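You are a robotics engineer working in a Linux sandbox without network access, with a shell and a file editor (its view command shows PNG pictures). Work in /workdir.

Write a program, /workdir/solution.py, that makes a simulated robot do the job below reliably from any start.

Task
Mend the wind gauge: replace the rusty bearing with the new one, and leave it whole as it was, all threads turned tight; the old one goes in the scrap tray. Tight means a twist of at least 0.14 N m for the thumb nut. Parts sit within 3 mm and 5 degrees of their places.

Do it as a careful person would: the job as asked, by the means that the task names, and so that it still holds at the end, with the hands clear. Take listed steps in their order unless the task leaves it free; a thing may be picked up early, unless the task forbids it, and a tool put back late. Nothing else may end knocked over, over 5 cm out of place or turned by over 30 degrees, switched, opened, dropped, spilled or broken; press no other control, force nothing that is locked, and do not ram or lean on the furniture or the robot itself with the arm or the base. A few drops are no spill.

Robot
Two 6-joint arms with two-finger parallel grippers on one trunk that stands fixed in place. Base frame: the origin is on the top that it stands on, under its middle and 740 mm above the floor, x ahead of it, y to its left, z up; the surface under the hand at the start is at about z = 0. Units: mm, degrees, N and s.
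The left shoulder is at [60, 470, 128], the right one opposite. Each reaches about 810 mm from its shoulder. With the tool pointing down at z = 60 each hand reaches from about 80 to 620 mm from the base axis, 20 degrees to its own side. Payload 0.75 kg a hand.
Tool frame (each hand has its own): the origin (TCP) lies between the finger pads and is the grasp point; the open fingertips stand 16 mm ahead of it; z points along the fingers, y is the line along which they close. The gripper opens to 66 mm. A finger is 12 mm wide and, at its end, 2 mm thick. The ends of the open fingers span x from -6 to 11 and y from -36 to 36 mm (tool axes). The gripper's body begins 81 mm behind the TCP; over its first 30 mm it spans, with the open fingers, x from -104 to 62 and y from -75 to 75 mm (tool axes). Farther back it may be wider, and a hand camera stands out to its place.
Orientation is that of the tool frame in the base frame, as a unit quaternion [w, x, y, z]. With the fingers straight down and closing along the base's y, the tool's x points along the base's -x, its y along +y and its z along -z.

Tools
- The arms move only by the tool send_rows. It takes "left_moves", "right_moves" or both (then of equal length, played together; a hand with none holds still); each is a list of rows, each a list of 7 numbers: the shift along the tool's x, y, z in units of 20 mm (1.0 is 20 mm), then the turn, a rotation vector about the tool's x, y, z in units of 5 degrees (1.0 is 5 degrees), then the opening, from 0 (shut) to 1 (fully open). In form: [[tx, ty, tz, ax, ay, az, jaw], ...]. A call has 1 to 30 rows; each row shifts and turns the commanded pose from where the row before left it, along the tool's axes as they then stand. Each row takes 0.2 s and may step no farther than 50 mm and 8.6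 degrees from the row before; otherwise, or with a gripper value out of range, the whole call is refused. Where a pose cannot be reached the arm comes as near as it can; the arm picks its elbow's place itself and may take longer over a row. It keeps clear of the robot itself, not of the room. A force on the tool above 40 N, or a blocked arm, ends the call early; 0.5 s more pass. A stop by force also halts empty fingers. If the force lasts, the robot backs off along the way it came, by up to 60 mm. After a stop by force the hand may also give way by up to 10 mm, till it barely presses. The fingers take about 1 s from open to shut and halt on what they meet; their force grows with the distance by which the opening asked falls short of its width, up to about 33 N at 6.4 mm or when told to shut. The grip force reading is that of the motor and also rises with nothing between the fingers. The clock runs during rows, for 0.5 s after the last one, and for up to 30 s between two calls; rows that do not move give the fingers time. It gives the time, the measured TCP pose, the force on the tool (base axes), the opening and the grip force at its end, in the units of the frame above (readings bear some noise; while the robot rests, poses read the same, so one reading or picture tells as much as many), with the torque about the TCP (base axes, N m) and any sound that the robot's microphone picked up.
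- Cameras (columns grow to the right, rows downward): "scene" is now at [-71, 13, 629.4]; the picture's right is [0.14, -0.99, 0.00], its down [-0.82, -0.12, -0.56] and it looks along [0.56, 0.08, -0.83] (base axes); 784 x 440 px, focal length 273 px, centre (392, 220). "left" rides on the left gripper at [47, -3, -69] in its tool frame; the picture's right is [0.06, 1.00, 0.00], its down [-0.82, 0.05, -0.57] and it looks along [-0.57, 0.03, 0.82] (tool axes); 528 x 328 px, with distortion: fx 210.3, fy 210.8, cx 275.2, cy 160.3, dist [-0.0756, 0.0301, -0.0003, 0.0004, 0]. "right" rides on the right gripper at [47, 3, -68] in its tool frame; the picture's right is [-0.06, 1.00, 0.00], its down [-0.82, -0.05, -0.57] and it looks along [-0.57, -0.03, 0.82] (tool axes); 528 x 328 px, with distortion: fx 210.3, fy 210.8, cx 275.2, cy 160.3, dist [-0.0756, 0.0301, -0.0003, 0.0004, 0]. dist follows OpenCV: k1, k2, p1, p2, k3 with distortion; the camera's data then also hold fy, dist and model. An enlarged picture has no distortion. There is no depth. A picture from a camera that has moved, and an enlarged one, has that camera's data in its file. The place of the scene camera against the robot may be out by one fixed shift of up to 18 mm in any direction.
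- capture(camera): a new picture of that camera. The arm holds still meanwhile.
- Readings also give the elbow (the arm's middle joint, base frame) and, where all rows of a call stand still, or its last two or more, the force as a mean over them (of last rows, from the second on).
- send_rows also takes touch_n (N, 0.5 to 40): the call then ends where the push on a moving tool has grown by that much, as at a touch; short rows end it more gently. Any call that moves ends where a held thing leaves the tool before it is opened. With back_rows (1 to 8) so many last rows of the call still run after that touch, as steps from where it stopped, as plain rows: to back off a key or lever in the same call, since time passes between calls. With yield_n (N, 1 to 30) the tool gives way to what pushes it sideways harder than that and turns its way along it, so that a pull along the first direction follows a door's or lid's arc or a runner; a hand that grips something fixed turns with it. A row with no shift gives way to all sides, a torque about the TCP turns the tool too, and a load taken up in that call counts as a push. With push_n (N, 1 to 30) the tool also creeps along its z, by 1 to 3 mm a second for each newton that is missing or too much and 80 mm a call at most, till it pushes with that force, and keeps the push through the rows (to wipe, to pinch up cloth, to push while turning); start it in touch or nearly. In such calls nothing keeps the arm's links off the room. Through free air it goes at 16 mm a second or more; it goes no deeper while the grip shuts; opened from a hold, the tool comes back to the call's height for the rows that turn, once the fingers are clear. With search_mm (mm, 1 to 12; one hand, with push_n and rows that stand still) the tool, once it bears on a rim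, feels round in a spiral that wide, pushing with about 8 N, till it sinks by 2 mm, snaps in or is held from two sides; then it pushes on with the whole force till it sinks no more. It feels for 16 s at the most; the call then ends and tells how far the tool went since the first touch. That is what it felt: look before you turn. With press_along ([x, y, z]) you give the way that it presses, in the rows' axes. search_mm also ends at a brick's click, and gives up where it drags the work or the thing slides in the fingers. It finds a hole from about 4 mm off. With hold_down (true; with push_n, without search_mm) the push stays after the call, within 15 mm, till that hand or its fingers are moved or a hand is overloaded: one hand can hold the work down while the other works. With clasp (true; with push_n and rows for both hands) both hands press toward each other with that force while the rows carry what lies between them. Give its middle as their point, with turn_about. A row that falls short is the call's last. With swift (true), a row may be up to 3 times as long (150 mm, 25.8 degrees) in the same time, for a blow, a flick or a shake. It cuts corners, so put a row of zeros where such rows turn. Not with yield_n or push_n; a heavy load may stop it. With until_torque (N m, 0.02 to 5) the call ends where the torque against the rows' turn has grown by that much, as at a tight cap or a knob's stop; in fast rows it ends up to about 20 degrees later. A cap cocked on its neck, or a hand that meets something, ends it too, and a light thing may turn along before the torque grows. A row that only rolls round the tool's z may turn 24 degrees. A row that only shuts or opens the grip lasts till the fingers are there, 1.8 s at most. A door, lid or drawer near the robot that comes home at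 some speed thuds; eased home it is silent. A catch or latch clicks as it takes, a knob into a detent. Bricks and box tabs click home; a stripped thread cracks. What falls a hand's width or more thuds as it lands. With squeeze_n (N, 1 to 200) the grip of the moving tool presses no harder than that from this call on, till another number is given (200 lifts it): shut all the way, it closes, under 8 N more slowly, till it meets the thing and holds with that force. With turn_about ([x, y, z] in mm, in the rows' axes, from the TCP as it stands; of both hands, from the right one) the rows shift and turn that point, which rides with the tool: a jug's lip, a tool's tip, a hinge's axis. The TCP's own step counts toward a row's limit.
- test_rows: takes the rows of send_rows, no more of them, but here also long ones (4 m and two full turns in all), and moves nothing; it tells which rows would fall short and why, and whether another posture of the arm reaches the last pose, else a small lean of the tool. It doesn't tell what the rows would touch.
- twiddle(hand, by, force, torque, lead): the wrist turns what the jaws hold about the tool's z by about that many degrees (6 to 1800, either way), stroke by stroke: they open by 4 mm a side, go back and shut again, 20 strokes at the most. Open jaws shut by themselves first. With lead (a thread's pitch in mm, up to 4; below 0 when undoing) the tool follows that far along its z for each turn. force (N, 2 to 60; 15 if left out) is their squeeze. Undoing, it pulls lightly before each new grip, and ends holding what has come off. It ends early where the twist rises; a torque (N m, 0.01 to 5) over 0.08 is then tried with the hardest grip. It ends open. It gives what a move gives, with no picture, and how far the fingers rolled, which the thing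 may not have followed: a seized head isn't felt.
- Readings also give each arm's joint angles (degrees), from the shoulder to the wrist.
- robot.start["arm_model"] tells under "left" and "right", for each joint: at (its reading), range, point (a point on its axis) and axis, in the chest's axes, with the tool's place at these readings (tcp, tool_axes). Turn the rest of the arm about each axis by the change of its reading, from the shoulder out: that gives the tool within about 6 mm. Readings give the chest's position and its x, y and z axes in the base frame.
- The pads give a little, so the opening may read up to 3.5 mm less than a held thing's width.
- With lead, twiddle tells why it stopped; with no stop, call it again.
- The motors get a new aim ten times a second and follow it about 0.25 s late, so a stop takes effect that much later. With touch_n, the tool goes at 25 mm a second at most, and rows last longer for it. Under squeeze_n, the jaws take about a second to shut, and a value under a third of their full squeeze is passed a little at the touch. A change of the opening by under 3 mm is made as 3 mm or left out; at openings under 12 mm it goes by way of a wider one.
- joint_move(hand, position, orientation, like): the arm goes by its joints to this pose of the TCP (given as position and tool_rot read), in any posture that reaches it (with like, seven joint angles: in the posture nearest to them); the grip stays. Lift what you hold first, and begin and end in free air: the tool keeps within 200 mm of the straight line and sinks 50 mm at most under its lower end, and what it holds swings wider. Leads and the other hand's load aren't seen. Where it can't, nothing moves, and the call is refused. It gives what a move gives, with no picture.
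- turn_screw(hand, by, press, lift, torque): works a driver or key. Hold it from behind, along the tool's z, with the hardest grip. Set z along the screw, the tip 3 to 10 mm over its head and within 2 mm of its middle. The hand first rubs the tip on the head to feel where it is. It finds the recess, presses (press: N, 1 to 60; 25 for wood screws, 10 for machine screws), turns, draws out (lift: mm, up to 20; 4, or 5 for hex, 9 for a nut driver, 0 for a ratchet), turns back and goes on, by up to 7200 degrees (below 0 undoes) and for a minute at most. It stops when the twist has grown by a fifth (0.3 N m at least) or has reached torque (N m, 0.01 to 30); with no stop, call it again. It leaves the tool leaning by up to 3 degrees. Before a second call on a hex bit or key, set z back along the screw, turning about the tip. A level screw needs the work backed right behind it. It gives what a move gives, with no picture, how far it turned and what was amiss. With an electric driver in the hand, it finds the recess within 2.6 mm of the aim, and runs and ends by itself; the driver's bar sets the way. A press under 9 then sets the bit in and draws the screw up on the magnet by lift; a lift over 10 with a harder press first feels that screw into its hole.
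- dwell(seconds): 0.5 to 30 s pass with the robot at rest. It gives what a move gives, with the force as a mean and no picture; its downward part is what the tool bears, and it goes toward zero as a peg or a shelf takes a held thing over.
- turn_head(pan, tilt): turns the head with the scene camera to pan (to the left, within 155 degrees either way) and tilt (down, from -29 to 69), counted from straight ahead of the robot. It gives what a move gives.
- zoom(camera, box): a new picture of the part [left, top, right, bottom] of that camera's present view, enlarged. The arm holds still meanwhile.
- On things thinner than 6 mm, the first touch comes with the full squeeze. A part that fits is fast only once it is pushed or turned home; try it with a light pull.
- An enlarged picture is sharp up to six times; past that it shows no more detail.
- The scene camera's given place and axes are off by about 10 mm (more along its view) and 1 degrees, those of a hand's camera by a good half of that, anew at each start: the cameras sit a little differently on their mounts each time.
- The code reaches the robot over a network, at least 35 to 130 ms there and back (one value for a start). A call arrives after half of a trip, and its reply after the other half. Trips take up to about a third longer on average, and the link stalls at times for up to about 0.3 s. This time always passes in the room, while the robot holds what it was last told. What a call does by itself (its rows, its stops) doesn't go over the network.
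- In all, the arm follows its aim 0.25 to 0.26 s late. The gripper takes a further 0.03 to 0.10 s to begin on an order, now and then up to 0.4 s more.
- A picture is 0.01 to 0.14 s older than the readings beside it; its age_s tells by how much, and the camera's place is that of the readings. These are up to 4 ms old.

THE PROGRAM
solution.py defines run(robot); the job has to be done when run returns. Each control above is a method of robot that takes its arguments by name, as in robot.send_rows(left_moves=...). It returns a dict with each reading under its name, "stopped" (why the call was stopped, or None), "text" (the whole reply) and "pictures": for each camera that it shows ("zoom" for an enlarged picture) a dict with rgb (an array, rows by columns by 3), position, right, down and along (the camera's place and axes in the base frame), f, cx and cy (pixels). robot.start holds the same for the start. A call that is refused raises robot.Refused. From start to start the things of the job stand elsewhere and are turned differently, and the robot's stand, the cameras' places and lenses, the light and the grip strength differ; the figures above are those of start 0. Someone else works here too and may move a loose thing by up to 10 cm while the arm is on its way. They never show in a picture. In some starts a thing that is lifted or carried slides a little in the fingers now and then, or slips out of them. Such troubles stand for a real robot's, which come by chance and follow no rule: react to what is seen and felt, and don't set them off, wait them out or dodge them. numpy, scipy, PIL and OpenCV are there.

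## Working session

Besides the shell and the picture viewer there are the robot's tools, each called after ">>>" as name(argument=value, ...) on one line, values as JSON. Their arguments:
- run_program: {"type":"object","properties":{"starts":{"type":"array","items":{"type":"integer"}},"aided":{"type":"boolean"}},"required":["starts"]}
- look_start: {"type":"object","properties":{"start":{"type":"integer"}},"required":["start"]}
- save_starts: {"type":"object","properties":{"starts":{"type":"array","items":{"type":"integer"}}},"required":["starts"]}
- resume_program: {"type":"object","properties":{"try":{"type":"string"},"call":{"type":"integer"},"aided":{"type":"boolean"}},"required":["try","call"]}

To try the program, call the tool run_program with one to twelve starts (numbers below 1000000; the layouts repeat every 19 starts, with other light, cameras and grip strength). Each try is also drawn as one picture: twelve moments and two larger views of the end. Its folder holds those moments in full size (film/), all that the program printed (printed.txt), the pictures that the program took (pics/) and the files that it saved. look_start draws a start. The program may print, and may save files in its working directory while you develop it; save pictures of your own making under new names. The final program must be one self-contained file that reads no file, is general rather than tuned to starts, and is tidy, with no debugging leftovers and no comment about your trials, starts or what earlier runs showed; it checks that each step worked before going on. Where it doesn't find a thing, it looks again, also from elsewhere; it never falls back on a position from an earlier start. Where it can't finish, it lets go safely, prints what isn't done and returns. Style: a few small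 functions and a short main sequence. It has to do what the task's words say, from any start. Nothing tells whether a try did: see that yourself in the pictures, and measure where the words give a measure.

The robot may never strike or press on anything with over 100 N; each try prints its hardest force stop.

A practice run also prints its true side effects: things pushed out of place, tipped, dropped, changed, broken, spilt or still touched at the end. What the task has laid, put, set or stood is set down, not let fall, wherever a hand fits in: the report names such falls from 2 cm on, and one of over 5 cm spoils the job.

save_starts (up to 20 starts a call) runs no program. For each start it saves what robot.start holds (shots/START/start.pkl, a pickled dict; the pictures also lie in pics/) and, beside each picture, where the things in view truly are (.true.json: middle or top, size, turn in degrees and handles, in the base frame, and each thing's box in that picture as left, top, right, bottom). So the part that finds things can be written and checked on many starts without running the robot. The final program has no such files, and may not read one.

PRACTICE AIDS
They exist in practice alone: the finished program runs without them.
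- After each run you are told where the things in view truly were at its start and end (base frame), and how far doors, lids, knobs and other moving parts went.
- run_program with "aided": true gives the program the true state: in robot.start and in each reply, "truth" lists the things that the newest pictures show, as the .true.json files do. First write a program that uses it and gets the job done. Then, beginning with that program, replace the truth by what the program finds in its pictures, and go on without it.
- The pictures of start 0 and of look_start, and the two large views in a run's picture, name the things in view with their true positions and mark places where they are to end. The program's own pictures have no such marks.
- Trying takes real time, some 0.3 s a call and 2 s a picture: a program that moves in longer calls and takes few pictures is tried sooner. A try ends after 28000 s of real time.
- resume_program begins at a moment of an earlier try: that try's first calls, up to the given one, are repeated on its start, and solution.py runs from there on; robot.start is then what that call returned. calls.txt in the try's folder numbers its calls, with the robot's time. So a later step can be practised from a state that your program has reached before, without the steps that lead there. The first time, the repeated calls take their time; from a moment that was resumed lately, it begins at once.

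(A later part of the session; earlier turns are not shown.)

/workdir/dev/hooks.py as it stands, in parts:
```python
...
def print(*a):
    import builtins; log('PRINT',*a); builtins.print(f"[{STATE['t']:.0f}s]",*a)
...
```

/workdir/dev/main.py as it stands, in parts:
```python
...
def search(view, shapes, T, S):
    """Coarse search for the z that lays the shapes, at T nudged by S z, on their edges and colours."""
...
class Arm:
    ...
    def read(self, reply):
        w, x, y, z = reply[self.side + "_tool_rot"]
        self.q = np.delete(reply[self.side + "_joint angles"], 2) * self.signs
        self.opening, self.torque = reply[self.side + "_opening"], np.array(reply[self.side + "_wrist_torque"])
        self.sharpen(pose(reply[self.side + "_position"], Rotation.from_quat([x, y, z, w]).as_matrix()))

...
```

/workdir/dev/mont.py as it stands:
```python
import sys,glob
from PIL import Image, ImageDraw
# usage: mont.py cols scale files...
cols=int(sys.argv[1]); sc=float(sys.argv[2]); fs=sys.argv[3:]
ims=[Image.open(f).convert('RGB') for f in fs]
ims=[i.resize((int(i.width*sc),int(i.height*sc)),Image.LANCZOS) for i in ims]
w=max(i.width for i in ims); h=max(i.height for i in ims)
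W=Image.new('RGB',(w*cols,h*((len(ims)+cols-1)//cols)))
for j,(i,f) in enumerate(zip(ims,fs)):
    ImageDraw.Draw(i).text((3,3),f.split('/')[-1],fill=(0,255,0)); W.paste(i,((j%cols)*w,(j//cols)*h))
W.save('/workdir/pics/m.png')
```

View /workdir/pics/m.png

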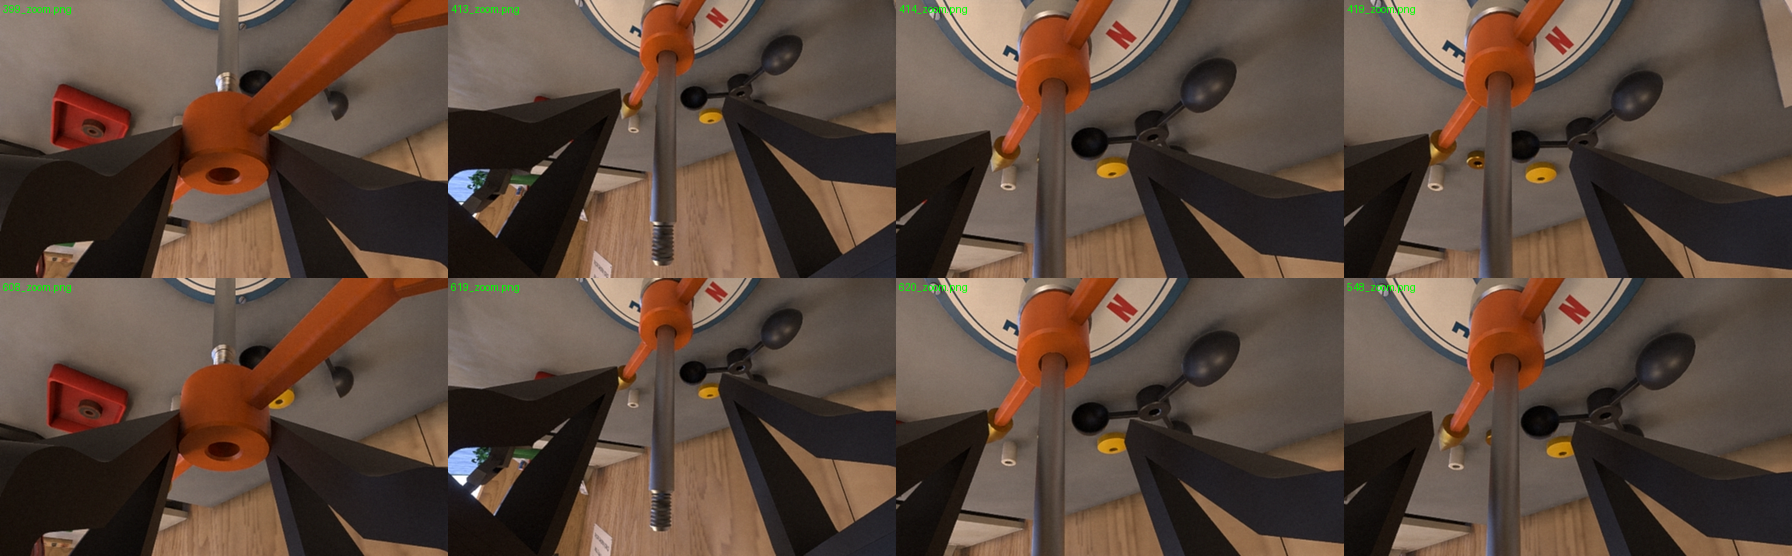

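```bash
cd /workdir && python3 - <<'E'
import glob,re,collections
rows=[];cnt=collections.Counter()
for f in sorted(glob.glob('runs/0[23]*/log.txt')):
    if int(f[5:8])<23: continue
    L=open(f).read().split('\n'); cur=None
    for i,l in enumerate(L):
        m=re.search(r'==== (.*) (home|aside)',l)
        if m: cur=m.groups(); n=0; so=0; ev=[]
        if not cur or cur[1]!='home' or cur[0] not in('vane','rotor'): continue
        if 'Starting over' in l: so+=1
        if '> let_go' in l:
            n+=1; mv=[x for x in L[i-3:i] if ' move ' in x]
            ft=[x for x in L[i:i+12] if re.search(r'fit\d+ (orange|black)',x)]
            if mv and ft:
                d=re.search(r'd=\[(.*?)\]',ft[0]).group(1).split()
                ev.append((re.search(r'([\d.]+)deg',mv[-1]).group(1),d[-1]))
        if '] done' in l:
            cnt[cur[0],n-so if n>so else 1]+=1
            if n-so>1: rows.append((f[5:-8],cur[0],ev))
            cur=None
print(sorted(cnt.items()))
for r in rows: print(r)
E
```

```text
[(('rotor', 1), 75), (('rotor', 2), 2), (('vane', 1), 67), (('vane', 2), 6), (('vane', 3), 2), (('vane', 4), 1)]
('023_start54', 'vane', [('0.5', '-4.78'), ('0.6', '-0.03')])
('023_start60', 'vane', [('0.1', '4.57'), ('0.3', '3.78'), ('0.5', '0.1')])
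('025_start1046', 'vane', [('0.7', '3.23'), ('0.2', '0.5')])
('026_start1023', 'vane', [('0.4', '-4.6'), ('0.3', '-0.05')])
('026_start2004', 'vane', [('0.4', '-3.42'), ('0.5', '-2.23')])
('026_start2004', 'rotor', [('0.5', '4.19'), ('0.5', '2.01')])
('032_start6108', 'rotor', [('0.3', '3.51'), ('0.5', '0.79')])
('034_start6203', 'vane', [('0.5', '0.'), ('0.8', '-0.02'), ('0.2', '-0.53')])
('034_start6206', 'vane', [('0.5', '-0.'), ('0.5', '1.17'), ('0.3', '0.05')])
('034_start6211', 'vane', [('0.4', '-0.5'), ('0.6', '0.2'), ('0.7', '-5.1'), ('0.3', '-0.4')])
('038_start9012', 'vane', [('0.5', '4.38'), ('0.5', '1.96')])
```

```bash
cd /workdir && P=runs/040_start9156/pics; ls runs/040_start9156/film; python3 dev/mont.py 3 0.9 $P/327_zoom.png $P/328_zoom.png $P/331_zoom.png $P/337_zoom.png runs/040_start9156/film/$(ls runs/040_start9156/film | tail -1) && echo ok
```

```text
00_0s.png
01_35s.png
02_75s.png
03_119s.png
04_168s.png
05_239s.png
06_337s.png
07_466s.png
08_640s.png
09_749s.png
10_879s.png
11_1014s.png
ok
```

View /workdir/pics/m.png

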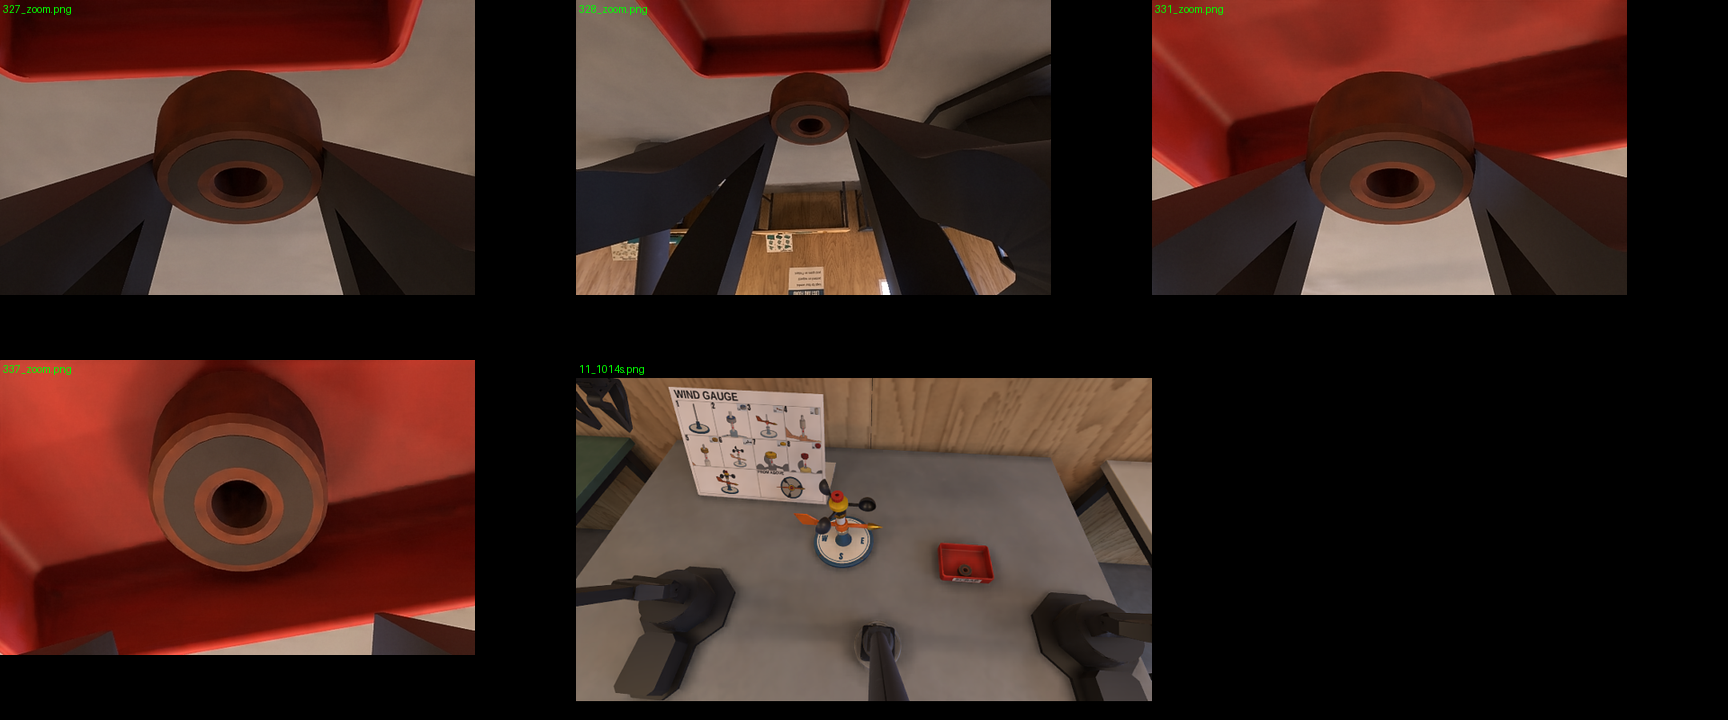

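```bash
cd /workdir && cmp solution.py runs/040_start9156/solution.py && cmp solution.py runs/039_start9100/solution.py && echo identical && grep -n "^import\|^from" solution.py && cat runs/039_*/printed.txt runs/040_*/printed.txt | sed -E 's/the (new bearing|rusty bearing|vane|spacer|bush|rotor|hood|nut) /PART /' | sort | uniq -c
```

```text
identical
7:import copy
9:import cv2
10:import numpy as np
11:from numpy.linalg import inv, norm
12:from scipy.spatial import cKDTree
13:from scipy.spatial.transform import Rotation
      8 Starting over: PART isn't where it was.
      4 Starting over: PART slipped out.
      5 Starting over: the left arm was stopped.
     24 The wind gauge is mended.
```

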